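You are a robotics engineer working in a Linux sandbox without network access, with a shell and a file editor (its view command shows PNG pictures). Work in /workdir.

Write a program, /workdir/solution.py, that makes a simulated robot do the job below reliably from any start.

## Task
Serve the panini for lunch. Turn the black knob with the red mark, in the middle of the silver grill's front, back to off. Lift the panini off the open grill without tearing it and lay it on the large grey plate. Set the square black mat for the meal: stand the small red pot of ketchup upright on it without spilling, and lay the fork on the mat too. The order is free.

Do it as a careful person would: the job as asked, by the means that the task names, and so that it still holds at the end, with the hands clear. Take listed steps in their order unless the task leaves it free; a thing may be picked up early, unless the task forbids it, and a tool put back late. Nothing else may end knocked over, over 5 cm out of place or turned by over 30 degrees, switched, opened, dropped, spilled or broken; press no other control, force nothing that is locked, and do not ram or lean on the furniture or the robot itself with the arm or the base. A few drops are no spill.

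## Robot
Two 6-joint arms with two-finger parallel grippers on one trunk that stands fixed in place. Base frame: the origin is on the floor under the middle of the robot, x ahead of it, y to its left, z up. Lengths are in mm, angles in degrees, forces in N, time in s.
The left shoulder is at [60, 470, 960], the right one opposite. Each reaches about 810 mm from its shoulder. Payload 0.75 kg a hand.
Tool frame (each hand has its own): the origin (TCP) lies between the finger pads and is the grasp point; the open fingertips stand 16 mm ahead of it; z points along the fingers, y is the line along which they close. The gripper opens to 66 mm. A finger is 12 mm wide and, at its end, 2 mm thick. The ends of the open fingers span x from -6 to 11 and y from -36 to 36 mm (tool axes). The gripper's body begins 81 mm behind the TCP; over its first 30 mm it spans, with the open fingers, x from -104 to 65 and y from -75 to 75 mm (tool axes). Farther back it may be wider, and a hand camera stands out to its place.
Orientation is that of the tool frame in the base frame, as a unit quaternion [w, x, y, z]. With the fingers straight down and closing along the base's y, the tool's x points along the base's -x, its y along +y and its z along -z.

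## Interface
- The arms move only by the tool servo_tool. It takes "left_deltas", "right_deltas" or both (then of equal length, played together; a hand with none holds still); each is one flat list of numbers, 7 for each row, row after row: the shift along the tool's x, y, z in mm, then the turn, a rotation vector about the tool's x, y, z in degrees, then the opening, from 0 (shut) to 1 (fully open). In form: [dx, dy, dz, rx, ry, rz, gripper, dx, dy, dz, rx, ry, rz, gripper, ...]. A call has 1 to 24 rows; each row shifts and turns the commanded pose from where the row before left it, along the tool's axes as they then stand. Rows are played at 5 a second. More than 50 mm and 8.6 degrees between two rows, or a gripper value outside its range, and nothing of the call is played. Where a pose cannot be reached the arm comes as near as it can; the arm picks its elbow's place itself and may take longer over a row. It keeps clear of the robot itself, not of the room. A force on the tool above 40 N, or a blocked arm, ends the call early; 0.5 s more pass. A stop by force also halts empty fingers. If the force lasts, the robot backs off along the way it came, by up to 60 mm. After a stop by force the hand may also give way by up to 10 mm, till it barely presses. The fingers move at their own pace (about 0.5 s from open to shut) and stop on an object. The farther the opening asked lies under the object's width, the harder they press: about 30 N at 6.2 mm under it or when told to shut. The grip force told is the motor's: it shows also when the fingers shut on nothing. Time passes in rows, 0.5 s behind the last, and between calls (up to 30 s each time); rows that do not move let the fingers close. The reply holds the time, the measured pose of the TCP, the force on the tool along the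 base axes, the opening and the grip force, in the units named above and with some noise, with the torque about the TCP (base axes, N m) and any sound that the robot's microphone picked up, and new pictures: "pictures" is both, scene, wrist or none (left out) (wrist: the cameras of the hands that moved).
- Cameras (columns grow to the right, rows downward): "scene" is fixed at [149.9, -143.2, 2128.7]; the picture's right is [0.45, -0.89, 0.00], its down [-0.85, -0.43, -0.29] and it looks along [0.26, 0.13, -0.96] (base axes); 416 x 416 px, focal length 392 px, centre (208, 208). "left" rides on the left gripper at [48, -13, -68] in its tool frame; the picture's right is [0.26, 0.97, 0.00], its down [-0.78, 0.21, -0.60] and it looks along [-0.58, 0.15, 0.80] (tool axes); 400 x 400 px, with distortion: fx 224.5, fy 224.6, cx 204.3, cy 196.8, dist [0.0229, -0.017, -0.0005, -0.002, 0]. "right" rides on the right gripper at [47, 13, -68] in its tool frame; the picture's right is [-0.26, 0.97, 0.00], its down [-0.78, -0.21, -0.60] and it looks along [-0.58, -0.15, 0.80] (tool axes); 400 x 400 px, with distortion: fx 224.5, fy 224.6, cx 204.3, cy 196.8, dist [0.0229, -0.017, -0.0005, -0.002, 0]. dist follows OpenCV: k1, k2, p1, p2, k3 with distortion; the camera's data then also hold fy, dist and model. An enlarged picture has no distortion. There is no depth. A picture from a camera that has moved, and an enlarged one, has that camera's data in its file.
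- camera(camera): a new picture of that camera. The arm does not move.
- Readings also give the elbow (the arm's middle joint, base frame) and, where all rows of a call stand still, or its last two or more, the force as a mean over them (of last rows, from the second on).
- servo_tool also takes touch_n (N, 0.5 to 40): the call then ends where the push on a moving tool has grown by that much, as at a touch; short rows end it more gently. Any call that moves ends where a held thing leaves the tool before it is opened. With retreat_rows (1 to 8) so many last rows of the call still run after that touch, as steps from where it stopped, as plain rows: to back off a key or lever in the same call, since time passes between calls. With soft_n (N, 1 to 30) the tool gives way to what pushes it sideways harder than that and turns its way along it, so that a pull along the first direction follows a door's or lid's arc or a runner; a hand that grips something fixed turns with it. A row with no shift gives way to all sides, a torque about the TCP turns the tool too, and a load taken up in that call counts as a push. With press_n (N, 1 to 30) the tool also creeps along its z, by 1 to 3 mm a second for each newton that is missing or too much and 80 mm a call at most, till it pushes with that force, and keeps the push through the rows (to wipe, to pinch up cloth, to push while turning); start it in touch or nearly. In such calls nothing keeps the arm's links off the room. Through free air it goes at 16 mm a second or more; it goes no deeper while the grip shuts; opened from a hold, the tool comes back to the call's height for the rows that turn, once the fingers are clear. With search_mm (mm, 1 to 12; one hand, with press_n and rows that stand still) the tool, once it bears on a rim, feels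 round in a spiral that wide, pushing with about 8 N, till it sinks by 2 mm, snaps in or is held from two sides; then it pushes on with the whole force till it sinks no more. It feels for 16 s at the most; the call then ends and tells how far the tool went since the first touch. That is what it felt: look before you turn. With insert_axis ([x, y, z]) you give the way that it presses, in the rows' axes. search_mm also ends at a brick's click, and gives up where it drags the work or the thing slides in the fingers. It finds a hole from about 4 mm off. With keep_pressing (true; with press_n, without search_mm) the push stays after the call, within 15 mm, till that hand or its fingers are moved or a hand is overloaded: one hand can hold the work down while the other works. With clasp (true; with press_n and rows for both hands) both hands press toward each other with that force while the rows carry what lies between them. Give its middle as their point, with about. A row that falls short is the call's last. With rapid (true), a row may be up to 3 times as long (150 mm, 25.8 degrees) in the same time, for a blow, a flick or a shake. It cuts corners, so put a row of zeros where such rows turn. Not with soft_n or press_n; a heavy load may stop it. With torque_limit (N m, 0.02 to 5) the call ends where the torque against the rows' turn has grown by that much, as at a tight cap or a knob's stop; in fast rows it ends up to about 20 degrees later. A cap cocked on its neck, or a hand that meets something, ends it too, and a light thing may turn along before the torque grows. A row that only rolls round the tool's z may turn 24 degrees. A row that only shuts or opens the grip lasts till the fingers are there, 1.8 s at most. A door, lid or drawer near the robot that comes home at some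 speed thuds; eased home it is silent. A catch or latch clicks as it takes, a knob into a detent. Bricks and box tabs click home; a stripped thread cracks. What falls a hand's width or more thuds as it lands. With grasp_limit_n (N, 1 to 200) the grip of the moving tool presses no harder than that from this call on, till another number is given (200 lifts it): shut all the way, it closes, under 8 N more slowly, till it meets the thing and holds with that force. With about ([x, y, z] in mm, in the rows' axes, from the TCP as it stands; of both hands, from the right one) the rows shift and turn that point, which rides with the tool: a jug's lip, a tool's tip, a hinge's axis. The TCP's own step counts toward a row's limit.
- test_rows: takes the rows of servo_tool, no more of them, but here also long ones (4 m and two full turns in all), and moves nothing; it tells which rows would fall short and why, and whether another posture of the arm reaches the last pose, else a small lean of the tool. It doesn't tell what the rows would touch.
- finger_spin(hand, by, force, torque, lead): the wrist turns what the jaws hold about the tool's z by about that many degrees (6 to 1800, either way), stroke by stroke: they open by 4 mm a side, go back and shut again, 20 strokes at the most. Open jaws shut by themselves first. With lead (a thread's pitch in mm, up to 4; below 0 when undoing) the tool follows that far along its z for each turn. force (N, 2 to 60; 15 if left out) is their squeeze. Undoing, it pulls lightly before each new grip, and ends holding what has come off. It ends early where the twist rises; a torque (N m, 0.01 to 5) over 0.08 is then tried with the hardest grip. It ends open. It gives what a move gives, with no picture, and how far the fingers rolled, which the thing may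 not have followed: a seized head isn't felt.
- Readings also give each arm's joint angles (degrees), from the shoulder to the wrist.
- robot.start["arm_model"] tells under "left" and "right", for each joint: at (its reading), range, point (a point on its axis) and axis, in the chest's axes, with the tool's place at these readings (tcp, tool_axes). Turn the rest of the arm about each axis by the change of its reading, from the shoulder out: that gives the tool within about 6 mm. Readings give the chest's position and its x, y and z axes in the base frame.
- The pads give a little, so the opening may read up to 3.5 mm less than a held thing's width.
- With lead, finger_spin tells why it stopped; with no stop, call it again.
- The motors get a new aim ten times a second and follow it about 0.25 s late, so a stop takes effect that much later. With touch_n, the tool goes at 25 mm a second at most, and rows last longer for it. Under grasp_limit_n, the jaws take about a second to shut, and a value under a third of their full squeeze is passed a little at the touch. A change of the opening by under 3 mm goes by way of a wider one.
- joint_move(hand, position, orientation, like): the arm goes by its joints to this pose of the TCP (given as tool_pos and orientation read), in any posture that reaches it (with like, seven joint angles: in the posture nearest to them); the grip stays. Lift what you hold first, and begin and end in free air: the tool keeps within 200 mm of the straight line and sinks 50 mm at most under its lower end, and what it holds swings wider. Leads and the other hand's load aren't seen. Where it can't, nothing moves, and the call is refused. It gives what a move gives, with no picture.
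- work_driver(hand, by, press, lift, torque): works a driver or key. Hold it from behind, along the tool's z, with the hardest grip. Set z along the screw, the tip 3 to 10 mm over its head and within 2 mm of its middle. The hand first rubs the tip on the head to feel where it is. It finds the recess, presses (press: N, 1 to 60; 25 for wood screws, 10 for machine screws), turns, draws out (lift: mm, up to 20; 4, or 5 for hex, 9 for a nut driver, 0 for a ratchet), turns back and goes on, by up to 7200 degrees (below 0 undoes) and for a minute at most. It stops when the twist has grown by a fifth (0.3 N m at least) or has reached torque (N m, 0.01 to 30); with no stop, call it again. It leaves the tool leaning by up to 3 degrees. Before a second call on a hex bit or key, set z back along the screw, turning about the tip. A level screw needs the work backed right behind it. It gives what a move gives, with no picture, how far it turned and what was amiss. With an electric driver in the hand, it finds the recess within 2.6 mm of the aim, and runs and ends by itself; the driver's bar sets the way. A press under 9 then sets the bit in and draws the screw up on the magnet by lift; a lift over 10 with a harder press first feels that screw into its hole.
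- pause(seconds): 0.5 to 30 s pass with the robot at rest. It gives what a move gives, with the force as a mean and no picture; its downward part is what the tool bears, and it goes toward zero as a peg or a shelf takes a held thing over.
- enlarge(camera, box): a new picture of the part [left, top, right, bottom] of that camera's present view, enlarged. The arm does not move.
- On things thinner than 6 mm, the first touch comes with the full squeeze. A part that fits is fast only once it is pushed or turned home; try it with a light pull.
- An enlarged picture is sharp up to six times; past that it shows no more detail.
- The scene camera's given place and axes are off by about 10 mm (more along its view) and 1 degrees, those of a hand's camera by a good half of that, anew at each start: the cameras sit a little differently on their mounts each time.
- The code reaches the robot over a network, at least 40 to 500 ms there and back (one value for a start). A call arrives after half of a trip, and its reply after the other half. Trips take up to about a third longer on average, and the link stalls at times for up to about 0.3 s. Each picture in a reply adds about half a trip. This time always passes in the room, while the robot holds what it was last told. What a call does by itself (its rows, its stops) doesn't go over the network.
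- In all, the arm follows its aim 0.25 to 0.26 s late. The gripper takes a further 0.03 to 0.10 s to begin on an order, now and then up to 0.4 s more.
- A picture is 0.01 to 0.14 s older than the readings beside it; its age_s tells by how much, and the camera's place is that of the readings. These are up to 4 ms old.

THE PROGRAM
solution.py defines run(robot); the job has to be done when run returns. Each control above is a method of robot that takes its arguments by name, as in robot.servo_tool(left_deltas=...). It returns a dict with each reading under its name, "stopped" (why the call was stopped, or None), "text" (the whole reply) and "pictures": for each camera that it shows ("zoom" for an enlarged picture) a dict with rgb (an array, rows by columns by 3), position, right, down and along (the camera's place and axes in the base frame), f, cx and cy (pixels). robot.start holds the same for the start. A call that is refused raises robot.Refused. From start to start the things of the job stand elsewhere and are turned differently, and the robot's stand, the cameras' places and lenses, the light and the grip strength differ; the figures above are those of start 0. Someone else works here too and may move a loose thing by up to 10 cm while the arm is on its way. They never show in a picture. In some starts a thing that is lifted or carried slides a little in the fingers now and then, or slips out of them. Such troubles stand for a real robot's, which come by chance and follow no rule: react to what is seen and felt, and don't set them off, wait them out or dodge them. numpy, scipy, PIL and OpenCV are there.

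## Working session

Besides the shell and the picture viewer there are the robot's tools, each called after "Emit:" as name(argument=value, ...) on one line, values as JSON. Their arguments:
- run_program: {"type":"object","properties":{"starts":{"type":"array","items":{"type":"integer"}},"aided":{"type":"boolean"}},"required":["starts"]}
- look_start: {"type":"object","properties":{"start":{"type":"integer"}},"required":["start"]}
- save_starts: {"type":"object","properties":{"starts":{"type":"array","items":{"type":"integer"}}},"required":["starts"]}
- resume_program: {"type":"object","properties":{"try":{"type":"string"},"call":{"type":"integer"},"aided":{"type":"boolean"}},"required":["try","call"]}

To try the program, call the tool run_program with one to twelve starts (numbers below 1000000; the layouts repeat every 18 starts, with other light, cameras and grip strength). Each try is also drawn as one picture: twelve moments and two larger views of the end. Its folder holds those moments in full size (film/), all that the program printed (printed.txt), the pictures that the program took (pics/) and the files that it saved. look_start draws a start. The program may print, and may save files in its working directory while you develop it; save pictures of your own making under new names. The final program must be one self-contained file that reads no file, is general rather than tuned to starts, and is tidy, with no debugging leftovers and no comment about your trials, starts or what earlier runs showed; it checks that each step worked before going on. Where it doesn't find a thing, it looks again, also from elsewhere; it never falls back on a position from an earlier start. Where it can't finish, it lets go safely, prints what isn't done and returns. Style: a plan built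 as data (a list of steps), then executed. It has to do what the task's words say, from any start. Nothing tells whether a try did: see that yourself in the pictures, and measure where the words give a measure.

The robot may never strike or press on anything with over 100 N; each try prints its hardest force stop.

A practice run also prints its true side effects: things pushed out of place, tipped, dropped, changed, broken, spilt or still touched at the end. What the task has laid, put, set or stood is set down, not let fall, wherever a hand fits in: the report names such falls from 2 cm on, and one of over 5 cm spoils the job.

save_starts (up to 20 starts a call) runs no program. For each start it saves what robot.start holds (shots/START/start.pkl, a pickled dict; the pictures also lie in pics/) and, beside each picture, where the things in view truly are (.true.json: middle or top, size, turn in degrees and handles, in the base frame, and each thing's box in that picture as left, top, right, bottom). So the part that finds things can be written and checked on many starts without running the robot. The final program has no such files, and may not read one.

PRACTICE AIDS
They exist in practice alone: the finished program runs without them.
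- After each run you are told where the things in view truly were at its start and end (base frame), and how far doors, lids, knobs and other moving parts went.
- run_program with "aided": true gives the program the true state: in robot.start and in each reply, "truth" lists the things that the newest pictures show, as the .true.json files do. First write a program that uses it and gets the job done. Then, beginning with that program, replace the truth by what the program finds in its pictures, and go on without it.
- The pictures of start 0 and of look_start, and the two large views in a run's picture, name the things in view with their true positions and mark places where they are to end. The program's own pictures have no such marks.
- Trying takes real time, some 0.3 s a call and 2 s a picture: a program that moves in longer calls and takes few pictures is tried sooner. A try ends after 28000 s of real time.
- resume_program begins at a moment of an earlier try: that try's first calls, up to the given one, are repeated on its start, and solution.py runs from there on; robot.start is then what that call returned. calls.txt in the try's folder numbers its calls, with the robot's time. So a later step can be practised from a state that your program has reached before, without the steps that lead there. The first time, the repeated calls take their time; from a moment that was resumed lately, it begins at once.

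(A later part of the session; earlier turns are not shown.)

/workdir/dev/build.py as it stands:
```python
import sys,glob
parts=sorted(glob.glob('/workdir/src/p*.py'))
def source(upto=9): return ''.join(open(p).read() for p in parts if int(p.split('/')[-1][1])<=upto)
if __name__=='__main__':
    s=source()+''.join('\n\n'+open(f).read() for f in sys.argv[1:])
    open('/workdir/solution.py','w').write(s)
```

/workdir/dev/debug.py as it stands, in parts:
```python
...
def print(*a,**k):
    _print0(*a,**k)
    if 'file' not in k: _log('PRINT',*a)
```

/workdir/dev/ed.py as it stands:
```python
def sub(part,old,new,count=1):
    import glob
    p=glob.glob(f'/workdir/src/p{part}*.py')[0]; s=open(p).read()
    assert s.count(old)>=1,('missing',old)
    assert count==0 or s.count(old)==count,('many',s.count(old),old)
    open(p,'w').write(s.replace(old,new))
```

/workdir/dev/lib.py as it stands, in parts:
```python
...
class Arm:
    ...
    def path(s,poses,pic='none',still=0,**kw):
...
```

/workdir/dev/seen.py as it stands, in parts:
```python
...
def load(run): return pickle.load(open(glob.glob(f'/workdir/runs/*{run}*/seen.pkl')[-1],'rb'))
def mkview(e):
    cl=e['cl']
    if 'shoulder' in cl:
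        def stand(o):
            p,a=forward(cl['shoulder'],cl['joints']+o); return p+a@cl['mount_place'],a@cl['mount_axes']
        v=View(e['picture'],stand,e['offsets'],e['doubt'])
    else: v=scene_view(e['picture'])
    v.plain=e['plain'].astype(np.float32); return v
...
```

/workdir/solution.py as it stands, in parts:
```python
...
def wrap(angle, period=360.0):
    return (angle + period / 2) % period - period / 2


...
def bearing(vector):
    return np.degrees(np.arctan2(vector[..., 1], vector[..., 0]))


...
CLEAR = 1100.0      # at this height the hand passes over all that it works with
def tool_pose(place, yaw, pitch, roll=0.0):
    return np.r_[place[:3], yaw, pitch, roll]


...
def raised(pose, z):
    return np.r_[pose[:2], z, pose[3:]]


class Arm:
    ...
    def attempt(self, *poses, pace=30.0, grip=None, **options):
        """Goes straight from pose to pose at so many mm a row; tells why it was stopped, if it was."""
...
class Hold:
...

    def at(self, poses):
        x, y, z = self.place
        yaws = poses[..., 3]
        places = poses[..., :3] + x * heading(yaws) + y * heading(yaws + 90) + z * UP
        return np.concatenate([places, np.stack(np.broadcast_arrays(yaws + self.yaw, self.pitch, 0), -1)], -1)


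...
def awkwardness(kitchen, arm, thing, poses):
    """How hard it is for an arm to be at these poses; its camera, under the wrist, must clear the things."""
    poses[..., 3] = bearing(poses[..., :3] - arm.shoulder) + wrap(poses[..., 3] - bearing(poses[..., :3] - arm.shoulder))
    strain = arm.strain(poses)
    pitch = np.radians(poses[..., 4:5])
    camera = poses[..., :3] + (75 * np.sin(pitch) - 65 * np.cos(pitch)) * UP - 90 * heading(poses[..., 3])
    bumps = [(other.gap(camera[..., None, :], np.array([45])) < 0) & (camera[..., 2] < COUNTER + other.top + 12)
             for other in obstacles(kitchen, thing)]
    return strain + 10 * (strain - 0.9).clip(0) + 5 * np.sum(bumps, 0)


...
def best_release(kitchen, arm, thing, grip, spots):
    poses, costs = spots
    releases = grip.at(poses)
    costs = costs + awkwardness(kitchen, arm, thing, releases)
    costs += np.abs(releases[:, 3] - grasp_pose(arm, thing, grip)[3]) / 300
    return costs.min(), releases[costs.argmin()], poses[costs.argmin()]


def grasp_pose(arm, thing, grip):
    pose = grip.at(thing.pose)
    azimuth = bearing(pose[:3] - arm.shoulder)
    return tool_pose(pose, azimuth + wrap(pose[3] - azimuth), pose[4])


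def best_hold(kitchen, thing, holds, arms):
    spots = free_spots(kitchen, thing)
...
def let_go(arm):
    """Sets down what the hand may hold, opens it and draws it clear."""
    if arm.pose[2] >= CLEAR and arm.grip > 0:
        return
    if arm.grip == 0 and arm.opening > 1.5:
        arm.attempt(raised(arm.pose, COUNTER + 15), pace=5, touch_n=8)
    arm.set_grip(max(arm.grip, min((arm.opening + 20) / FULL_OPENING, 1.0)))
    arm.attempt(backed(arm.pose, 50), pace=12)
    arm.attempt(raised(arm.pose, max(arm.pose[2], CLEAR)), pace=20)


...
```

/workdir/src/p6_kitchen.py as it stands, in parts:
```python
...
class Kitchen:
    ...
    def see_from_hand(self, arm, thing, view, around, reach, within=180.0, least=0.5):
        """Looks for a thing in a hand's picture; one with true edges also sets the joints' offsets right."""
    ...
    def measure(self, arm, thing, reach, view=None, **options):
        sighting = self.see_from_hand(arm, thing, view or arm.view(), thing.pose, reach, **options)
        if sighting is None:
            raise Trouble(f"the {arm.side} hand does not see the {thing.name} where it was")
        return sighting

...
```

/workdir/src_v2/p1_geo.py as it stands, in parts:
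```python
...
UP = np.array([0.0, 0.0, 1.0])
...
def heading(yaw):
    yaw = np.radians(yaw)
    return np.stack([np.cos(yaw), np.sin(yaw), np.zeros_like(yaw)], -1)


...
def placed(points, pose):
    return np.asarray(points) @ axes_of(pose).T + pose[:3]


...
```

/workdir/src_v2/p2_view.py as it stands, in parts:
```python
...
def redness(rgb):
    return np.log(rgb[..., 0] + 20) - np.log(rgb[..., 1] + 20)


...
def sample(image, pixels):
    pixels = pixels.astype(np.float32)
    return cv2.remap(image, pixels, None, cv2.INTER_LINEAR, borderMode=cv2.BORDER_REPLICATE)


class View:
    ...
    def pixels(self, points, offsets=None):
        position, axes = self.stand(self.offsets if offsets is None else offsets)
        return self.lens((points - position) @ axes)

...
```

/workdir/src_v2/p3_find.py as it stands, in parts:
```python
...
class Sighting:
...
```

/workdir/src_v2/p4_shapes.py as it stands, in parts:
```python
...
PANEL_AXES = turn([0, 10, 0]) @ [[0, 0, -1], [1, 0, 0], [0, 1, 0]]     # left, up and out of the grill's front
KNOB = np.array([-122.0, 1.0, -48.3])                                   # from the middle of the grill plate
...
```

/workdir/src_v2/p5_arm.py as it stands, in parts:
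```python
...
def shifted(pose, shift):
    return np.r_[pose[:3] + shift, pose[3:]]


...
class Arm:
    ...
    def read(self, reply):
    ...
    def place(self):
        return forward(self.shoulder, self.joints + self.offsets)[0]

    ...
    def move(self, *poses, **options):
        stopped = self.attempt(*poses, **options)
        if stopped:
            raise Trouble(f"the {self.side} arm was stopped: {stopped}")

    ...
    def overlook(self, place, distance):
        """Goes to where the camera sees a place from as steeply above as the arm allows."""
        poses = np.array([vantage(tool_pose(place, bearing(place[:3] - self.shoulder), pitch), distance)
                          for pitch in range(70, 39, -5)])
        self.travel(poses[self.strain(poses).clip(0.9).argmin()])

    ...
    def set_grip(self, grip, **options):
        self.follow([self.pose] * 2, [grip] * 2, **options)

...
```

View /workdir/v/a.png

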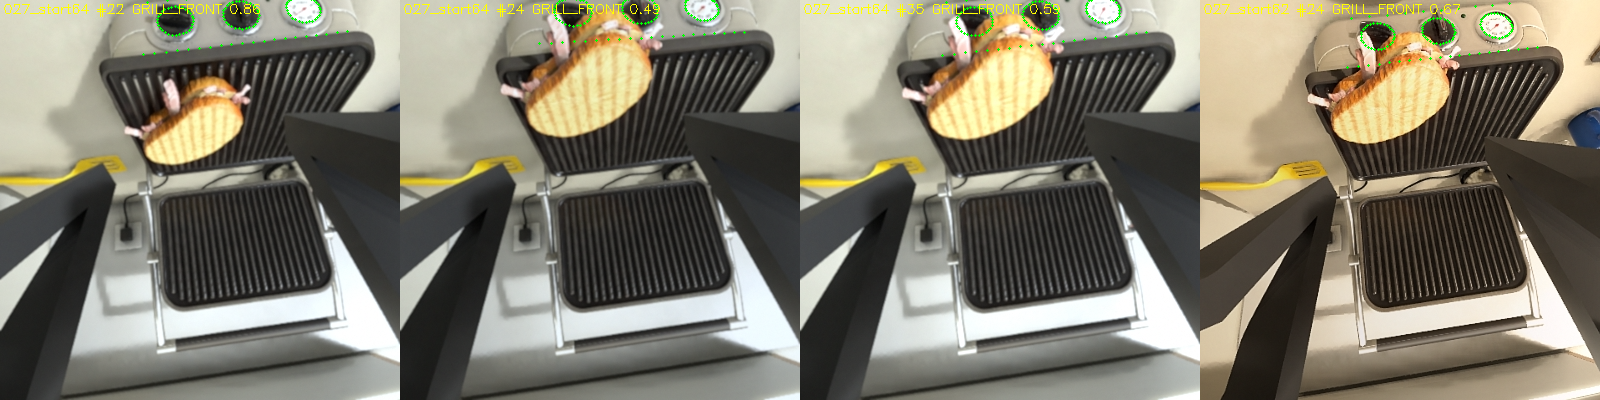

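```bash
cd /workdir && cat > /tmp/k.py <<'EOF'
import sys,re; __name__='m'
exec(open('/workdir/dev/seen.py').read())
T={55:-6.4,58:-4.6,59:-7,60:-4.6,61:-6,62:-4.8,63:-6.8,64:-4.4}
E=[]
for s,t in T.items():
    S=load(f'027_start{s}'); K=[e for e in S if e['shape']=='GRILL_FRONT' and e['reach']==25]
    E.append((K[0],80.5)); E.append((K[-1],t))
def rd(e,z,dx):
    v=mkview(e); angles=np.arange(-40.,130.); marks=np.array([9,11,13])[:,None,None]*heading(angles+90)+z*UP+[dx,0,0]
    red=sample(redness(v.rgb),v.pixels(placed(KNOB+marks@PANEL_AXES.T,e['pose']),e['soff'])).mean(0); red-=np.median(red)
    return np.average(angles,weights=(red-red.max()/2).clip(0)),red.max()
for z in (15,18,20,22):
  for dx in (0,-.7,.7):
    o=np.array([[*rd(e,z,dx),t] for e,t in E]); d=o[:,0]-o[:,2]; print(z,dx,'on %.1f+-%.1f off %.1f+-%.1f red %.2f'%(d[::2].mean(),d[::2].std(),d[1::2].mean(),d[1::2].std(),o[:,1].min()))
EOF
python /tmp/k.py
```

```text
15 0 on 4.2+-1.1 off 4.5+-1.0 red 0.22
15 -0.7 on 3.6+-1.1 off 0.7+-0.9 red 0.22
15 0.7 on 4.8+-1.0 off 8.4+-1.0 red 0.22
18 0 on -0.3+-0.6 off 3.5+-0.8 red 0.24
18 -0.7 on -1.0+-0.6 off -0.3+-0.7 red 0.24
18 0.7 on 0.4+-0.6 off 7.3+-0.8 red 0.24
20 0 on -3.4+-0.5 off 2.8+-0.7 red 0.26
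20 -0.7 on -4.3+-0.5 off -1.0+-0.7 red 0.27
20 0.7 on -2.6+-0.5 off 6.6+-0.7 red 0.26
22 0 on -6.6+-0.7 off 2.1+-0.8 red 0.28
22 -0.7 on -7.6+-0.7 off -1.7+-0.8 red 0.29
22 0.7 on -5.7+-0.7 off 5.9+-0.8 red 0.27
```

```bash
cd /workdir && cat > /tmp/e.py <<'EOF'
import sys,glob; sys.path.insert(0,'/workdir/dev')
from ed import sub
sub(7,"heading(angles + 90) + 18 * UP","heading(angles + 90) + [-0.6, 0, 17.7]")
sub(7,"(angle, -7, 46)","(angle, -3, 46)")
sub(7,"kitchen.knob_angle < 5","kitchen.knob_angle < 3.5")
sub(7,'''    arm.overlook(placed([-50, -35, 0], kitchen.grill.pose), 250)
    view = arm.view()
    kitchen.measure(arm, kitchen.grill, 60, view)
    if not kitchen.see_from_hand(arm, kitchen.panini, view, shifted(kitchen.grill.pose, [-50, -35, 0]), 140):
''','''    front = np.r_[placed([-75, -30, 0], kitchen.grill.pose), 0, 0, 0]
    arm.overlook(front, 250)
    view = arm.view()
    kitchen.measure(arm, kitchen.grill, 50, view, least=0.4)
    if not kitchen.see_from_hand(arm, kitchen.panini, view, front, 150):
''')
sub(8,'''    arm.move(grasp, pace=8)
    arm.set_grip(0.0, grasp_limit_n=200)
''','''    arm.move(grasp, pace=8)
    eased = (arm.place[2] + 1 - grasp[2]) * UP      # off the counter, on which the fingertips would catch
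    arm.move(shifted(grasp, eased))
    arm.set_grip(0.0, grasp_limit_n=200)
''')
sub(8,"arm.move(shifted(release, -UP), pace=6)","arm.move(shifted(release, eased - UP), pace=6)")
EOF
python /tmp/e.py && python dev/build.py dev/debug.py; grep -n -B14 -A22 "STOP" runs/027_start62/log.txt | grep -v "scene" | cut -c1-170
```

```text
109-138 223.7 l close_in:1114 [ 236.  188. 1093.  -58.   70.    0.] off [-0.9  0.9  3. ] w 63.8/66 g 0.1 F [ 2. -1.  8.] 
110-140 225.1    SEE#46 POT hand 0.83 [301.8  87.6 909.8   0. ] from [303.  80. 910.   0.] offs [ 0.6  0.3 -0.7 -1.7  0.6 -1. ] 0.0s
111-141 227.6 l close_in:1121 [ 246.  189. 1030.  -40.   52.    0.] off [-1.1  0.9 -1. ] w 63.8/66 g 0.2 F [  5. -11.   4.] 
112-143 228.9    SEE#47 POT hand 0.75 [302.1  86.1 910.1   0. ] from [302.  88. 910.   0.] offs [ 0.7  0.3 -0.7 -2.1  0.7 -0.4] 0.0s
113-144 230.6 l close_in:1121 [282. 158. 990. -40.  52.   0.] off [-1.8  0.7 -0.3] w 63.8/66 g 0.0 F [-6. 10. -2.] 
114-146 231.9    SEE#48 POT hand 0.63 [300.7  86.5 910.3   0. ] from [302.  86. 910.   0.] offs [ 0.7  0.2 -0.4 -1.9  0.3 -0.4] 0.0s
115-147 233.6 l put_on_mat:1140 [306. 137. 985. -40.  52.   0.] off [-0.3  2.4 -0.7] w 35.5/36 g 0.0 F [-8. 10. -2.] 
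116-148 235.4 l put_on_mat:1141 [325. 121. 954. -40.  52.   0.] off [-1.6  1.1  0.2] w 35.5/36 g 0.1 F [-7. 10.  0.] 
117-149 236.8 l put_on_mat:1142 [325. 121. 954. -40.  52.   0.] off [-0.5  0.5  1. ] w 6.2/0 g 33.4 F [-7.  9.  0.] 
119-151 239.0 l put_on_mat:1150 [325. 121. 982. -40.  52.   0.] off [-0.6  2.3 -5.4] w 6.2/0 g 33.3 F [  1.  -0. -13.] 
120:152 242.2 STOP stopped in row 12 (left hand): the held thing left the tool; the commanded pose is now the measured one
121-152 242.2 l put_on_mat:1151 [551. 136. 982. -26.  52.   0.] off [-82.   -4.3  -8.2] w 0.1/0 g 25.4 F [ 14. -13.  -1.] stopped in row 12 (left hand): the held thing le
122-152 242.2 PRINT stand the pot of ketchup on the mat: the left arm was stopped: stopped in row 12 (left hand): the held thing left the tool; the commanded pose is now 
123-153 243.4 l let_go:1194 [468. 132. 973. -31.  53.   0.] off [-1.  -0.1 -0.6] w 20.0/20 g 0.0 F [ 14. -12.   0.] 
124-154 245.2 l let_go:1195 [ 443.  147. 1013.  -31.   53.    0.] off [-5.9  0.9 10. ] w 20.0/20 g 0.0 F [ 13. -11.   1.] 
125-155 247.1 l let_go:1196 [ 443.  147. 1100.  -31.   53.    0.] off [-6.9  2.2 11.2] w 20.0/20 g 0.0 F [-1. -0. -9.] 
126-156 251.1 l park:650 [ 200.  680. 1190.   50.   90.    0.] off [-6.   5.8 -1.6] w 66.1/66 g 0.0 F [ -5.  -9. -14.] 
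132-167 264.4 l close_in:1114 [ 301.  196. 1093.  -49.   70.    0.] off [-8.5  5.5 10.5] w 66.1/66 g 0.1 F [ 1. -1.  7.] 
133-170 266.8    SEE#55 POT hand 0.78 [382.8 104.8 909.5   0. ] from [385. 101. 910.   0.] offs [ 0.7  0.2 -0.7 -2.   0.5 -0.2] 0.0s
134-171 269.2 l close_in:1121 [ 292.  177. 1030.  -60.   52.    0.] off [ 0.3 -0.1 -0. ] w 66.1/66 g 0.1 F [  8. -11.   2.] 
135-173 270.5    SEE#56 POT hand 0.68 [383.3 104.  910.    0. ] from [383. 105. 910.   0.] offs [ 0.7  0.2 -0.6 -2.1  0.4 -0.3] 0.0s
136-174 272.5 l close_in:1121 [316. 136. 990. -60.  52.   0.] off [-0.8  0.9  0.5] w 66.1/66 g 0.1 F [-7. 10. -2.] 
137-176 273.8    SEE#57 POT hand 0.69 [383.5 104.6 910.3   0. ] from [383. 104. 910.   0.] offs [ 0.7  0.2 -0.4 -2.   0.1 -0.2] 0.0s
138-177 275.5 l put_on_mat:1140 [333. 108. 985. -60.  52.   0.] off [ 0.1 -0.2 -0.7] w 36.2/36 g 0.0 F [-7. 11. -3.] 
139-178 277.2 l put_on_mat:1141 [345.  87. 954. -60.  52.   0.] off [-0.8  0.   0.5] w 36.2/36 g 0.0 F [-8. 10.  0.] 
140-179 278.7 l put_on_mat:1142 [345.  87. 954. -60.  52.   0.] off [-0.  -0.8  1.3] w 6.6/0 g 33.0 F [-6. 11.  2.] 
142-181 280.8 l put_on_mat:1150 [345.  87. 982. -60.  52.   0.] off [-2.5  0.5 -6.1] w 6.1/0 g 33.2 F [  0.  -0. -12.] 
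```

View /workdir/runs/027_start62/film.png

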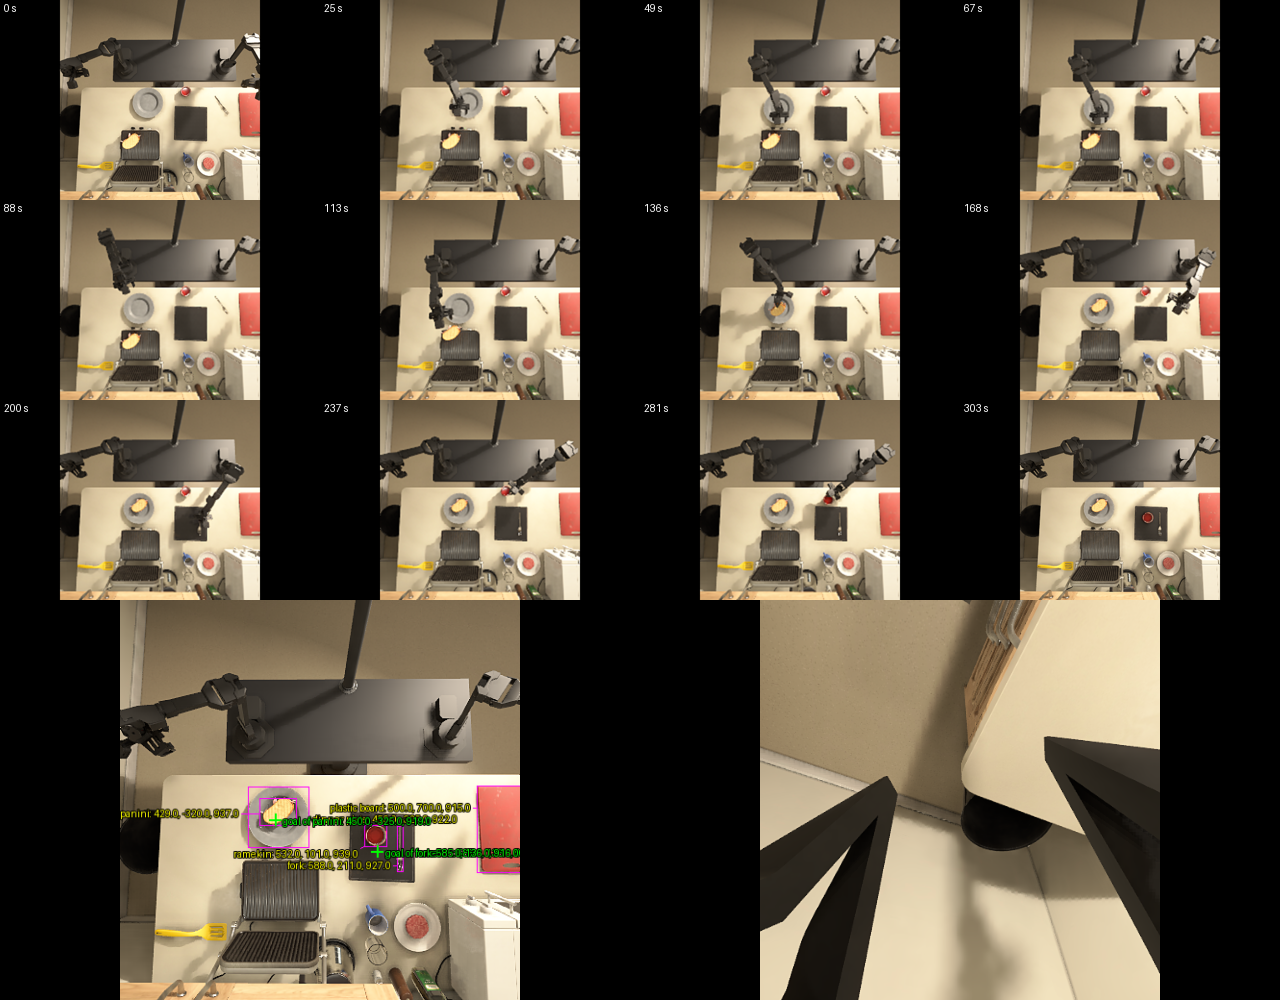

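```bash
cd /workdir && cat > /tmp/e.py <<'EOF'
import sys,glob; sys.path.insert(0,'/workdir/dev')
from ed import sub
sub(8,'''    def at(self, poses):
        x, y, z = self.place
        yaws = poses[..., 3]
        places = poses[..., :3] + x * heading(yaws) + y * heading(yaws + 90) + z * UP
        return np.concatenate([places, np.stack(np.broadcast_arrays(yaws + self.yaw, self.pitch, 0), -1)], -1)
''','''    def at(self, arm, poses):
        """The arm's poses for these poses of the thing."""
        x, y, z = self.place
        yaws = poses[..., 3]
        places = poses[..., :3] + x * heading(yaws) + y * heading(yaws + 90) + z * UP
        azimuths = bearing(places - arm.shoulder)
        angles = np.broadcast_arrays(azimuths + wrap(yaws + self.yaw - azimuths), self.pitch, 0)
        return np.concatenate([places, np.stack(angles, -1)], -1)
''')
sub(8,'''    poses[..., 3] = bearing(poses[..., :3] - arm.shoulder) + wrap(poses[..., 3] - bearing(poses[..., :3] - arm.shoulder))
''','')
sub(8,"releases = grip.at(poses)","releases = grip.at(arm, poses)")
sub(8,'''def grasp_pose(arm, thing, grip):
    pose = grip.at(thing.pose)
    azimuth = bearing(pose[:3] - arm.shoulder)
    return tool_pose(pose, azimuth + wrap(pose[3] - azimuth), pose[4])


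''','')
sub(8,"grasp_pose(arm, thing, grip)","grip.at(arm, thing.pose)",0)
sub(9,'''    arm.attempt(raised(arm.pose, max(arm.pose[2], CLEAR)), pace=20)
''','''    arm.attempt(raised(arm.pose, max(arm.pose[2], CLEAR)), pace=20)
''')
EOF
python /tmp/e.py; python dev/build.py; awk 'length>120{print FILENAME": "FNR": "$0}' solution.py; python - <<'EOF'
import ast,re,collections
s=open('/workdir/solution.py').read(); t=ast.parse(s)
names=set()
for n in ast.walk(t):
    if isinstance(n,(ast.FunctionDef,ast.ClassDef)): names.add(n.name)
    elif isinstance(n,ast.Name) and isinstance(n.ctx,ast.Store): names.add(n.id)
    elif isinstance(n,ast.Attribute) and isinstance(n.ctx,ast.Store): names.add(n.attr)
    elif isinstance(n,ast.alias): names.add(n.asname or n.name)
    elif isinstance(n,ast.arg): names.add(n.arg)
print([n for n in names if len(re.findall(r'\b'+re.escape(n)+r'\b',s))<2]); print(len(s.split('\n')))
EOF
```

```text
solution.py: 369:         return max((Sighting(pose, score + shape.detail(view, pose), view.offsets, view.doubt) for score, pose in peaks),
['field']
1221
```

```bash
cd /workdir && cat > /tmp/e.py <<'EOF'
import sys,glob; sys.path.insert(0,'/workdir/dev')
from ed import sub
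sub(1,"from dataclasses import dataclass, field","from dataclasses import dataclass")
sub(3,'''        return max((Sighting(pose, score + shape.detail(view, pose), view.offsets, view.doubt) for score, pose in peaks),
                   key=lambda sighting: sighting.support)
''','''        support, pose = max(((score + shape.detail(view, pose), pose) for score, pose in peaks), key=lambda p: p[0])
        return Sighting(pose, support, view.offsets, view.doubt)
''')
EOF
python /tmp/e.py; python dev/build.py dev/debug.py
```

```text
(no output)
```

Emit:
run_program(starts=[65,66,67,68,69,70,71,72,73,74,75,76])

```text
start 65: the program ran to its end; ended at 284 s after 172 calls; force stops 0; side effects: none; picture: runs/028_start65/film.png
truly, at the start (base frame, mm): function dial middle [672.0, -249.0, 957.0], turned to 80.5 degrees (shut 0.0, open 80.0); panini middle [768.0, -318.0, 1024.0]; dinner plate middle [470.0, -93.0, 922.0], turned -80.0 degrees; ramekin middle [364.0, 202.0, 933.0], turned -77.0 degrees; table mat top [610.0, 230.0, 916.0], turned -90.0 degrees; fork middle [574.0, 527.0, 921.0], turned -135.0 degrees
truly, at the end (base frame, mm): function dial middle [672.0, -249.0, 957.0], turned to -0.8 degrees (shut 0.0, open 80.0); panini middle [441.0, -98.0, 940.0]; dinner plate middle [470.0, -93.0, 922.0], turned -80.0 degrees; ramekin middle [586.0, 170.0, 939.0], turned -76.0 degrees; table mat top [610.0, 230.0, 916.0], turned -90.0 degrees; fork middle [624.0, 303.0, 927.0], turned 179.0 degrees; plastic board middle [550.0, 750.0, 915.0], turned 0.0 degrees
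truly, parts that move: function dial turns from 0 (shut) to 80 (open) degrees: 80.5 at the start, -1 to 80.5 on the way, -0.8 at the end; heat dial turns from 0 (shut) to 216 (open) degrees: 216 at the start, 216 to 216 on the way, 216 at the end; drip drawer slides from 0 (shut) to 95 (open) mm: 0 at the start, 0 to 0 on the way, 0 at the end; top right drawer unit drawer slides from 0 (shut) to 475 (open) mm: 0 at the start, 0 to 0 on the way, 0 at the end; upper grill plate turns from 0 (shut) to 21 (open) degrees: 3.7 at the start, 2.8 to 3.7 on the way, 2.8 at the end; grill lid turns from 0 (shut) to 90 (open) degrees: 90 at the start, 90 to 90 on the way, 90 at the end; microwave power dial turns from 0 (shut) to 180 (open) degrees: 180 at the start, 180 to 180 on the way, 180 at the end; microwave timer dial turns from 0 (shut) to 300 (open) degrees: 0 at the start, 0 to 0 on the way, 0 at the end
The panini is served.

start 66: the program ran to its end; ended at 258 s after 172 calls; force stops 0; side effects: none; picture: runs/028_start66/film.png
truly, at the start (base frame, mm): function dial middle [622.0, -298.0, 957.0], turned to 80.5 degrees (shut 0.0, open 80.0); panini middle [718.0, -368.0, 1024.0]; dinner plate middle [423.0, -255.0, 922.0], turned 155.0 degrees; ramekin middle [320.0, 194.0, 933.0], turned 149.0 degrees; table mat top [560.0, 180.0, 916.0], turned -90.0 degrees; fork middle [496.0, 391.0, 921.0], turned -174.0 degrees; plastic board middle [500.0, 700.0, 915.0], turned 0.0 degrees; heat dial middle [622.0, -370.0, 956.0], turned to 216.0 degrees (shut 0.0, open 216.0)
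truly, at the end (base frame, mm): function dial middle [622.0, -298.0, 957.0], turned to -0.4 degrees (shut 0.0, open 80.0); panini middle [436.0, -255.0, 936.0]; dinner plate middle [423.0, -255.0, 922.0], turned 155.0 degrees; ramekin middle [536.0, 141.0, 939.0], turned 152.0 degrees; table mat top [560.0, 180.0, 916.0], turned -90.0 degrees; fork middle [550.0, 266.0, 927.0], turned 179.0 degrees; plastic board middle [500.0, 700.0, 915.0], turned 0.0 degrees
truly, parts that move: function dial turns from 0 (shut) to 80 (open) degrees: 80.5 at the start, -0.5 to 80.5 on the way, -0.4 at the end; heat dial turns from 0 (shut) to 216 (open) degrees: 216 at the start, 216 to 216 on the way, 216 at the end; upper grill plate turns from 0 (shut) to 21 (open) degrees: 3.7 at the start, 2.9 to 3.7 on the way, 2.9 at the end; top right drawer unit drawer slides from 0 (shut) to 475 (open) mm: 0 at the start, 0 to 0 on the way, 0 at the end; drip drawer slides from 0 (shut) to 95 (open) mm: 0 at the start, 0 to 0 on the way, 0 at the end; grill lid turns from 0 (shut) to 90 (open) degrees: 90 at the start, 90 to 90 on the way, 90 at the end; kettle switch turns from 0 (shut) to 14 (open) degrees: 0 at the start, 0 to 0 on the way, 0 at the end; microwave timer dial turns from 0 (shut) to 300 (open) degrees: 0 at the start, 0 to 0 on the way, 0 at the end
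The panini is served.

start 67: the program ran to its end; ended at 221 s after 172 calls; force stops 0; side effects: none; picture: runs/028_start67/film.png
truly, at the start (base frame, mm): function dial middle [622.0, -248.0, 957.0], turned to 80.5 degrees (shut 0.0, open 80.0); panini middle [718.0, -318.0, 1024.0]; dinner plate middle [440.0, -110.0, 922.0], turned 71.0 degrees; ramekin middle [307.0, 135.0, 933.0], turned -150.0 degrees; table mat top [560.0, 230.0, 916.0], turned -90.0 degrees; fork middle [410.0, 520.0, 921.0], turned -126.0 degrees; table mat middle [560.0, 230.0, 913.0], turned -90.0 degrees
truly, at the end (base frame, mm): function dial middle [622.0, -248.0, 957.0], turned to -0.7 degrees (shut 0.0, open 80.0); panini middle [448.0, -103.0, 936.0]; dinner plate middle [440.0, -110.0, 922.0], turned 71.0 degrees; ramekin middle [522.0, 196.0, 939.0], turned -146.0 degrees; table mat top [560.0, 230.0, 916.0], turned -90.0 degrees; fork middle [563.0, 321.0, 927.0], turned 180.0 degrees; plastic board middle [500.0, 750.0, 915.0], turned 0.0 degrees
truly, parts that move: function dial turns from 0 (shut) to 80 (open) degrees: 80.5 at the start, -1.4 to 80.5 on the way, -0.7 at the end; heat dial turns from 0 (shut) to 216 (open) degrees: 216 at the start, 216 to 216 on the way, 216 at the end; drip drawer slides from 0 (shut) to 95 (open) mm: 0 at the start, 0 to 0 on the way, 0 at the end; upper grill plate turns from 0 (shut) to 21 (open) degrees: 3.7 at the start, 3 to 3.7 on the way, 3 at the end; top right drawer unit drawer slides from 0 (shut) to 475 (open) mm: 0 at the start, 0 to 0 on the way, 0 at the end; grill lid turns from 0 (shut) to 90 (open) degrees: 90 at the start, 90 to 90 on the way, 90 at the end; middle cabinet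 drawer slides from 0 (shut) to 475 (open) mm: 0 at the start, 0 to 0 on the way, 0 at the end; kettle switch turns from 0 (shut) to 14 (open) degrees: 0 at the start, 0 to 0 on the way, 0 at the end
The panini is served.

start 68: the program ran to its end; ended at 292 s after 234 calls; force stops 0; side effects: none; picture: runs/028_start68/film.png
truly, at the start (base frame, mm): function dial middle [622.0, -299.0, 957.0], turned to 80.5 degrees (shut 0.0, open 80.0); panini middle [718.0, -368.0, 1024.0]; dinner plate middle [414.0, -164.0, 922.0], turned 5.0 degrees; ramekin middle [348.0, 179.0, 933.0], turned 39.0 degrees; table mat top [577.0, 168.0, 916.0], turned -93.0 degrees; fork middle [465.0, 427.0, 921.0], turned -36.0 degrees; plastic board middle [500.0, 700.0, 915.0], turned 0.0 degrees
truly, at the end (base frame, mm): function dial middle [622.0, -299.0, 957.0], turned to -0.3 degrees (shut 0.0, open 80.0); panini middle [426.0, -160.0, 936.0]; dinner plate middle [414.0, -164.0, 922.0], turned 5.0 degrees; ramekin middle [539.0, 130.0, 939.0], turned 42.0 degrees; table mat top [577.0, 168.0, 916.0], turned -93.0 degrees; fork middle [544.0, 255.0, 927.0], turned -12.0 degrees; plastic board middle [500.0, 700.0, 915.0], turned 0.0 degrees
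truly, parts that move: function dial turns from 0 (shut) to 80 (open) degrees: 80.5 at the start, -0.3 to 80.5 on the way, -0.3 at the end; heat dial turns from 0 (shut) to 216 (open) degrees: 216 at the start, 216 to 216 on the way, 216 at the end; drip drawer slides from 0 (shut) to 95 (open) mm: 0 at the start, 0 to 0 on the way, 0 at the end; upper grill plate turns from 0 (shut) to 21 (open) degrees: 3.7 at the start, 2.9 to 3.7 on the way, 2.9 at the end; grill lid turns from 0 (shut) to 90 (open) degrees: 90 at the start, 90 to 90 on the way, 90 at the end; middle cabinet drawer slides from 0 (shut) to 475 (open) mm: 0 at the start, 0 to 0 on the way, 0 at the end; kettle switch turns from 0 (shut) to 14 (open) degrees: 0 at the start, 0 to 0 on the way, 0 at the end; microwave power dial turns from 0 (shut) to 180 (open) degrees: 180 at the start, 180 to 180 on the way, 180 at the end
stand the pot of ketchup on the mat: the left arm was stopped: stopped in row 13 (left hand): the held thing left the tool; the commanded pose is now the measured one
stand the pot of ketchup on the mat: the left arm was stopped: stopped in row 3 (left hand): the held thing left the tool; the commanded pose is now the measured one
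The panini is served.

start 69: the program ran to its end; ended at 285 s after 175 calls; force stops 0; side effects: none; picture: runs/028_start69/film.png
truly, at the start (base frame, mm): function dial middle [672.0, -449.0, 957.0], turned to 80.5 degrees (shut 0.0, open 80.0); panini middle [768.0, -518.0, 1024.0]; dinner plate middle [475.0, -406.0, 922.0], turned 32.0 degrees; ramekin middle [369.0, -130.0, 933.0], turned -144.0 degrees; table mat top [626.0, -10.0, 916.0], turned 6.0 degrees; fork middle [423.0, 286.0, 921.0], turned -143.0 degrees; plastic board middle [550.0, 550.0, 915.0], turned 0.0 degrees
truly, at the end (base frame, mm): function dial middle [672.0, -449.0, 957.0], turned to -0.8 degrees (shut 0.0, open 80.0); panini middle [455.0, -403.0, 937.0]; dinner plate middle [475.0, -406.0, 922.0], turned 32.0 degrees; ramekin middle [559.0, -82.0, 939.0], turned -142.0 degrees; table mat top [626.0, -10.0, 916.0], turned 6.0 degrees; fork middle [675.0, 6.0, 927.0], turned 155.0 degrees
truly, parts that move: function dial turns from 0 (shut) to 80 (open) degrees: 80.5 at the start, -1 to 80.5 on the way, -0.8 at the end; heat dial turns from 0 (shut) to 216 (open) degrees: 216 at the start, 216 to 216 on the way, 216 at the end; drip drawer slides from 0 (shut) to 95 (open) mm: 0 at the start, 0 to 0 on the way, 0 at the end; upper grill plate turns from 0 (shut) to 21 (open) degrees: 3.7 at the start, 2.8 to 3.7 on the way, 2.8 at the end; grill lid turns from 0 (shut) to 90 (open) degrees: 90 at the start, 90 to 90 on the way, 90 at the end; kettle switch turns from 0 (shut) to 14 (open) degrees: 0 at the start, 0 to 0 on the way, 0 at the end; microwave power dial turns from 0 (shut) to 180 (open) degrees: 180 at the start, 180 to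 180 on the way, 180 at the end; microwave timer dial turns from 0 (shut) to 300 (open) degrees: 0 at the start, 0 to 0 on the way, 0 at the end
The panini is served.

start 70: the program ran to its end; ended at 219 s after 172 calls; force stops 0; side effects: none; picture: runs/028_start70/film.png
truly, at the start (base frame, mm): function dial middle [622.0, -298.0, 957.0], turned to 80.5 degrees (shut 0.0, open 80.0); panini middle [718.0, -368.0, 1024.0]; dinner plate middle [418.0, -143.0, 922.0], turned -95.0 degrees; ramekin middle [335.0, 216.0, 933.0], turned 56.0 degrees; table mat top [560.0, 180.0, 916.0], turned -90.0 degrees; fork middle [496.0, 460.0, 921.0], turned -93.0 degrees; plastic board middle [500.0, 700.0, 915.0], turned 0.0 degrees; heat dial middle [622.0, -370.0, 956.0], turned to 216.0 degrees (shut 0.0, open 216.0); top right drawer unit drawer middle [492.0, -540.0, 778.0], slid to 0.0 (shut 0.0, open 475.0); left cabinet drawer middle [492.0, 605.0, 778.0], slid to 0.0 (shut 0.0, open 475.0)
truly, at the end (base frame, mm): function dial middle [622.0, -298.0, 957.0], turned to -0.7 degrees (shut 0.0, open 80.0); panini middle [397.0, -150.0, 937.0]; dinner plate middle [418.0, -143.0, 922.0], turned -95.0 degrees; ramekin middle [580.0, 208.0, 939.0], turned 58.0 degrees; table mat top [560.0, 180.0, 916.0], turned -90.0 degrees; fork middle [480.0, 167.0, 927.0], turned -91.0 degrees; plastic board middle [500.0, 700.0, 915.0], turned 0.0 degrees
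truly, parts that move: function dial turns from 0 (shut) to 80 (open) degrees: 80.5 at the start, -0.8 to 80.5 on the way, -0.7 at the end; heat dial turns from 0 (shut) to 216 (open) degrees: 216 at the start, 216 to 216 on the way, 216 at the end; top right drawer unit drawer slides from 0 (shut) to 475 (open) mm: 0 at the start, 0 to 0 on the way, 0 at the end; left cabinet drawer slides from 0 (shut) to 475 (open) mm: 0 at the start, 0 to 0 on the way, 0 at the end; drip drawer slides from 0 (shut) to 95 (open) mm: 0 at the start, 0 to 0 on the way, 0 at the end; upper grill plate turns from 0 (shut) to 21 (open) degrees: 3.7 at the start, 2.9 to 3.7 on the way, 2.9 at the end; grill lid turns from 0 (shut) to 90 (open) degrees: 90 at the start, 90 to 90 on the way, 90 at the end; kettle switch turns from 0 (shut) to 14 (open) degrees: 0 at the start, 0 to 0 on the way, 0 at the end
The panini is served.

start 71: the program ran to its end; ended at 263 s after 172 calls; force stops 0; side effects: none; picture: runs/028_start71/film.png
truly, at the start (base frame, mm): function dial middle [622.0, -348.0, 957.0], turned to 80.5 degrees (shut 0.0, open 80.0); panini middle [718.0, -418.0, 1024.0]; dinner plate middle [400.0, -248.0, 922.0], turned 135.0 degrees; ramekin middle [336.0, 125.0, 933.0], turned 120.0 degrees; table mat top [572.0, 139.0, 916.0], turned 89.0 degrees; fork middle [500.0, 344.0, 921.0], turned 165.0 degrees; plastic board middle [500.0, 650.0, 915.0], turned 0.0 degrees
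truly, at the end (base frame, mm): function dial middle [622.0, -348.0, 957.0], turned to -0.5 degrees (shut 0.0, open 80.0); panini middle [409.0, -251.0, 936.0]; dinner plate middle [400.0, -248.0, 922.0], turned 136.0 degrees; ramekin middle [533.0, 60.0, 939.0], turned 111.0 degrees; table mat top [572.0, 139.0, 916.0], turned 89.0 degrees; fork middle [578.0, 208.0, 927.0], turned -179.0 degrees; plastic board middle [500.0, 650.0, 915.0], turned 0.0 degrees
truly, parts that move: function dial turns from 0 (shut) to 80 (open) degrees: 80.5 at the start, -0.7 to 80.5 on the way, -0.5 at the end; heat dial turns from 0 (shut) to 216 (open) degrees: 216 at the start, 216 to 216 on the way, 216 at the end; upper grill plate turns from 0 (shut) to 21 (open) degrees: 3.7 at the start, 2.9 to 3.7 on the way, 2.9 at the end; grill lid turns from 0 (shut) to 90 (open) degrees: 90 at the start, 90 to 90 on the way, 90 at the end; top right drawer unit drawer slides from 0 (shut) to 475 (open) mm: 0 at the start, 0 to 0 on the way, 0 at the end; microwave power dial turns from 0 (shut) to 180 (open) degrees: 180 at the start, 180 to 180 on the way, 180 at the end; microwave timer dial turns from 0 (shut) to 300 (open) degrees: 0 at the start, 0 to 0 on the way, 0 at the end; microwave door turns from 0 (shut) to 100 (open) degrees: 0 at the start, 0 to 0 on the way, 0 at the end
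The panini is served.

start 72: the program ran to its end; ended at 230 s after 172 calls; force stops 0; side effects: none; picture: runs/028_start72/film.png
truly, at the start (base frame, mm): function dial middle [672.0, -298.0, 957.0], turned to 80.5 degrees (shut 0.0, open 80.0); panini middle [768.0, -368.0, 1024.0]; dinner plate middle [439.0, -227.0, 922.0], turned -101.0 degrees; ramekin middle [348.0, 83.0, 933.0], turned 9.0 degrees; table mat top [571.0, 156.0, 916.0], turned -90.0 degrees; fork middle [532.0, 470.0, 921.0], turned 38.0 degrees; plastic board middle [550.0, 700.0, 915.0], turned 0.0 degrees
truly, at the end (base frame, mm): function dial middle [672.0, -298.0, 957.0], turned to -0.3 degrees (shut 0.0, open 80.0); panini middle [437.0, -220.0, 936.0]; dinner plate middle [439.0, -227.0, 922.0], turned -101.0 degrees; ramekin middle [523.0, 121.0, 939.0], turned 14.0 degrees; table mat top [571.0, 156.0, 916.0], turned -90.0 degrees; fork middle [581.0, 241.0, 927.0], turned 0.0 degrees
truly, parts that move: function dial turns from 0 (shut) to 80 (open) degrees: 80.5 at the start, -3.3 to 80.5 on the way, -0.3 at the end; heat dial turns from 0 (shut) to 216 (open) degrees: 216 at the start, 216 to 216 on the way, 216 at the end; upper grill plate turns from 0 (shut) to 21 (open) degrees: 3.7 at the start, 2.9 to 3.7 on the way, 2.9 at the end; grill lid turns from 0 (shut) to 90 (open) degrees: 90 at the start, 90 to 90 on the way, 90 at the end; top right drawer unit drawer slides from 0 (shut) to 475 (open) mm: 0 at the start, 0 to 0 on the way, 0 at the end; microwave timer dial turns from 0 (shut) to 300 (open) degrees: 0 at the start, 0 to 0 on the way, 0 at the end; microwave power dial turns from 0 (shut) to 180 (open) degrees: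 180 at the start, 180 to 180 on the way, 180 at the end; microwave door turns from 0 (shut) to 100 (open) degrees: 0 at the start, 0 to 0 on the way, 0 at the end
The panini is served.

start 73: the program ran to its end; ended at 246 s after 172 calls; force stops 0; side effects: none; picture: runs/028_start73/film.png
truly, at the start (base frame, mm): function dial middle [622.0, -349.0, 957.0], turned to 80.5 degrees (shut 0.0, open 80.0); panini middle [718.0, -418.0, 1024.0]; dinner plate middle [430.0, -187.0, 922.0], turned -175.0 degrees; ramekin middle [377.0, 177.0, 933.0], turned -178.0 degrees; table mat top [618.0, 229.0, 916.0], turned 179.0 degrees; fork middle [344.0, 428.0, 921.0], turned 154.0 degrees; plastic board middle [500.0, 650.0, 915.0], turned 0.0 degrees
truly, at the end (base frame, mm): function dial middle [622.0, -349.0, 957.0], turned to -0.6 degrees (shut 0.0, open 80.0); panini middle [440.0, -185.0, 936.0]; dinner plate middle [430.0, -187.0, 922.0], turned -175.0 degrees; ramekin middle [569.0, 192.0, 939.0], turned -173.0 degrees; table mat top [618.0, 229.0, 916.0], turned 179.0 degrees; fork middle [619.0, 303.0, 927.0], turned 177.0 degrees; plastic board middle [500.0, 650.0, 915.0], turned 0.0 degrees
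truly, parts that move: function dial turns from 0 (shut) to 80 (open) degrees: 80.5 at the start, -0.7 to 80.5 on the way, -0.6 at the end; heat dial turns from 0 (shut) to 216 (open) degrees: 216 at the start, 216 to 216 on the way, 216 at the end; drip drawer slides from 0 (shut) to 95 (open) mm: 0 at the start, 0 to 0 on the way, 0 at the end; upper grill plate turns from 0 (shut) to 21 (open) degrees: 3.7 at the start, 2.8 to 3.7 on the way, 2.8 at the end; grill lid turns from 0 (shut) to 90 (open) degrees: 90 at the start, 90 to 90 on the way, 90 at the end; kettle switch turns from 0 (shut) to 14 (open) degrees: 0 at the start, 0 to 0 on the way, 0 at the end; microwave power dial turns from 0 (shut) to 180 (open) degrees: 180 at the start, 180 to 180 on the way, 180 at the end; microwave timer dial turns from 0 (shut) to 300 (open) degrees: 0 at the start, 0 to 0 on the way, 0 at the end
The panini is served.

start 74: the program ran to its end; ended at 208 s after 172 calls; force stops 0; side effects: none; picture: runs/028_start74/film.png
truly, at the start (base frame, mm): function dial middle [622.0, -399.0, 957.0], turned to 80.5 degrees (shut 0.0, open 80.0); panini middle [718.0, -468.0, 1024.0]; dinner plate middle [381.0, -282.0, 922.0], turned 80.0 degrees; ramekin middle [332.0, 108.0, 933.0], turned 122.0 degrees; table mat top [560.0, 80.0, 916.0], turned -90.0 degrees; fork middle [500.0, 320.0, 921.0], turned 180.0 degrees; plastic board middle [500.0, 600.0, 915.0], turned 0.0 degrees; heat dial middle [622.0, -470.0, 956.0], turned to 216.0 degrees (shut 0.0, open 216.0)
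truly, at the end (base frame, mm): function dial middle [622.0, -399.0, 957.0], turned to -0.3 degrees (shut 0.0, open 80.0); panini middle [382.0, -281.0, 936.0]; dinner plate middle [381.0, -282.0, 922.0], turned 80.0 degrees; ramekin middle [533.0, 38.0, 939.0], turned 126.0 degrees; table mat top [560.0, 80.0, 916.0], turned -90.0 degrees; fork middle [564.0, 160.0, 927.0], turned 178.0 degrees; plastic board middle [500.0, 600.0, 915.0], turned 0.0 degrees
truly, parts that move: function dial turns from 0 (shut) to 80 (open) degrees: 80.5 at the start, -3.6 to 80.5 on the way, -0.3 at the end; heat dial turns from 0 (shut) to 216 (open) degrees: 216 at the start, 216 to 216 on the way, 216 at the end; upper grill plate turns from 0 (shut) to 21 (open) degrees: 3.7 at the start, 2.9 to 3.7 on the way, 2.9 at the end; grill lid turns from 0 (shut) to 90 (open) degrees: 90 at the start, 90 to 90 on the way, 90 at the end; kettle switch turns from 0 (shut) to 14 (open) degrees: 0 at the start, 0 to 0 on the way, 0 at the end; microwave power dial turns from 0 (shut) to 180 (open) degrees: 180 at the start, 180 to 180 on the way, 180 at the end; microwave timer dial turns from 0 (shut) to 300 (open) degrees: 0 at the start, 0 to 0 on the way, 0 at the end; microwave door turns from 0 (shut) to 100 (open) degrees: 0 at the start, 0 to 0 on the way, 0 at the end
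The panini is served.

start 75: the program ran to its end; ended at 220 s after 172 calls; force stops 0; side effects: none; picture: runs/028_start75/film.png
truly, at the start (base frame, mm): function dial middle [622.0, -299.0, 957.0], turned to 80.5 degrees (shut 0.0, open 80.0); panini middle [718.0, -368.0, 1024.0]; dinner plate middle [394.0, -169.0, 922.0], turned 84.0 degrees; ramekin middle [320.0, 214.0, 933.0], turned -1.0 degrees; table mat top [586.0, 177.0, 916.0], turned 4.0 degrees; fork middle [500.0, 475.0, 921.0], turned 37.0 degrees; plastic board middle [500.0, 700.0, 915.0], turned 0.0 degrees
truly, at the end (base frame, mm): function dial middle [622.0, -299.0, 957.0], turned to -0.7 degrees (shut 0.0, open 80.0); panini middle [403.0, -169.0, 936.0]; dinner plate middle [394.0, -169.0, 922.0], turned 84.0 degrees; ramekin middle [537.0, 133.0, 939.0], turned 5.0 degrees; table mat top [586.0, 177.0, 916.0], turned 4.0 degrees; fork middle [589.0, 249.0, 927.0], turned 3.0 degrees; plastic board middle [500.0, 700.0, 915.0], turned 0.0 degrees
truly, parts that move: function dial turns from 0 (shut) to 80 (open) degrees: 80.5 at the start, -0.8 to 80.5 on the way, -0.7 at the end; heat dial turns from 0 (shut) to 216 (open) degrees: 216 at the start, 216 to 216 on the way, 216 at the end; drip drawer slides from 0 (shut) to 95 (open) mm: 0 at the start, 0 to 0 on the way, 0 at the end; upper grill plate turns from 0 (shut) to 21 (open) degrees: 3.7 at the start, 2.9 to 3.7 on the way, 2.9 at the end; grill lid turns from 0 (shut) to 90 (open) degrees: 90 at the start, 90 to 90 on the way, 90 at the end; top right drawer unit drawer slides from 0 (shut) to 475 (open) mm: 0 at the start, 0 to 0 on the way, 0 at the end; middle cabinet drawer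 slides from 0 (shut) to 475 (open) mm: 0 at the start, 0 to 0 on the way, 0 at the end; second right drawer unit drawer slides from 0 (shut) to 475 (open) mm: 0 at the start, 0 to 0 on the way, 0 at the end
The panini is served.

start 76: the program ran to its end; ended at 287 s after 203 calls; force stops 0; side effects: none; picture: runs/028_start76/film.png
truly, at the start (base frame, mm): function dial middle [622.0, -248.0, 957.0], turned to 80.5 degrees (shut 0.0, open 80.0); panini middle [718.0, -318.0, 1024.0]; dinner plate middle [398.0, -157.0, 922.0], turned 81.0 degrees; ramekin middle [348.0, 227.0, 933.0], turned -179.0 degrees; table mat top [560.0, 230.0, 916.0], turned -90.0 degrees; fork middle [418.0, 490.0, 921.0], turned -77.0 degrees; plastic board middle [500.0, 750.0, 915.0], turned 0.0 degrees
truly, at the end (base frame, mm): function dial middle [622.0, -248.0, 957.0], turned to -0.9 degrees (shut 0.0, open 80.0); panini middle [376.0, -237.0, 940.0]; dinner plate middle [407.0, -241.0, 922.0], turned 81.0 degrees; ramekin middle [596.0, 267.0, 939.0], turned -174.0 degrees; table mat top [560.0, 230.0, 916.0], turned -90.0 degrees; fork middle [485.0, 237.0, 927.0], turned -91.0 degrees; plastic board middle [500.0, 750.0, 915.0], turned 0.0 degrees
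truly, parts that move: function dial turns from 0 (shut) to 80 (open) degrees: 80.5 at the start, -1.1 to 80.5 on the way, -0.9 at the end; heat dial turns from 0 (shut) to 216 (open) degrees: 216 at the start, 216 to 216 on the way, 216 at the end; drip drawer slides from 0 (shut) to 95 (open) mm: 0 at the start, 0 to 0 on the way, 0 at the end; upper grill plate turns from 0 (shut) to 21 (open) degrees: 3.7 at the start, 2.9 to 3.7 on the way, 2.9 at the end; grill lid turns from 0 (shut) to 90 (open) degrees: 90 at the start, 90 to 90 on the way, 90 at the end; top right drawer unit drawer slides from 0 (shut) to 475 (open) mm: 0 at the start, 0 to 0 on the way, 0 at the end; middle cabinet drawer slides from 0 (shut) to 475 (open) mm: 0 at the start, 0 to 0 on the way, 0 at the end; kettle switch turns from 0 (shut) to 14 (open) degrees: 0 at the start, 0 to 0 on the way, 0 at the end
lay the fork on the mat: the left arm was stopped: stopped in row 1 (left hand): the held thing left the tool; the commanded pose is now the measured one
The panini is served.
```

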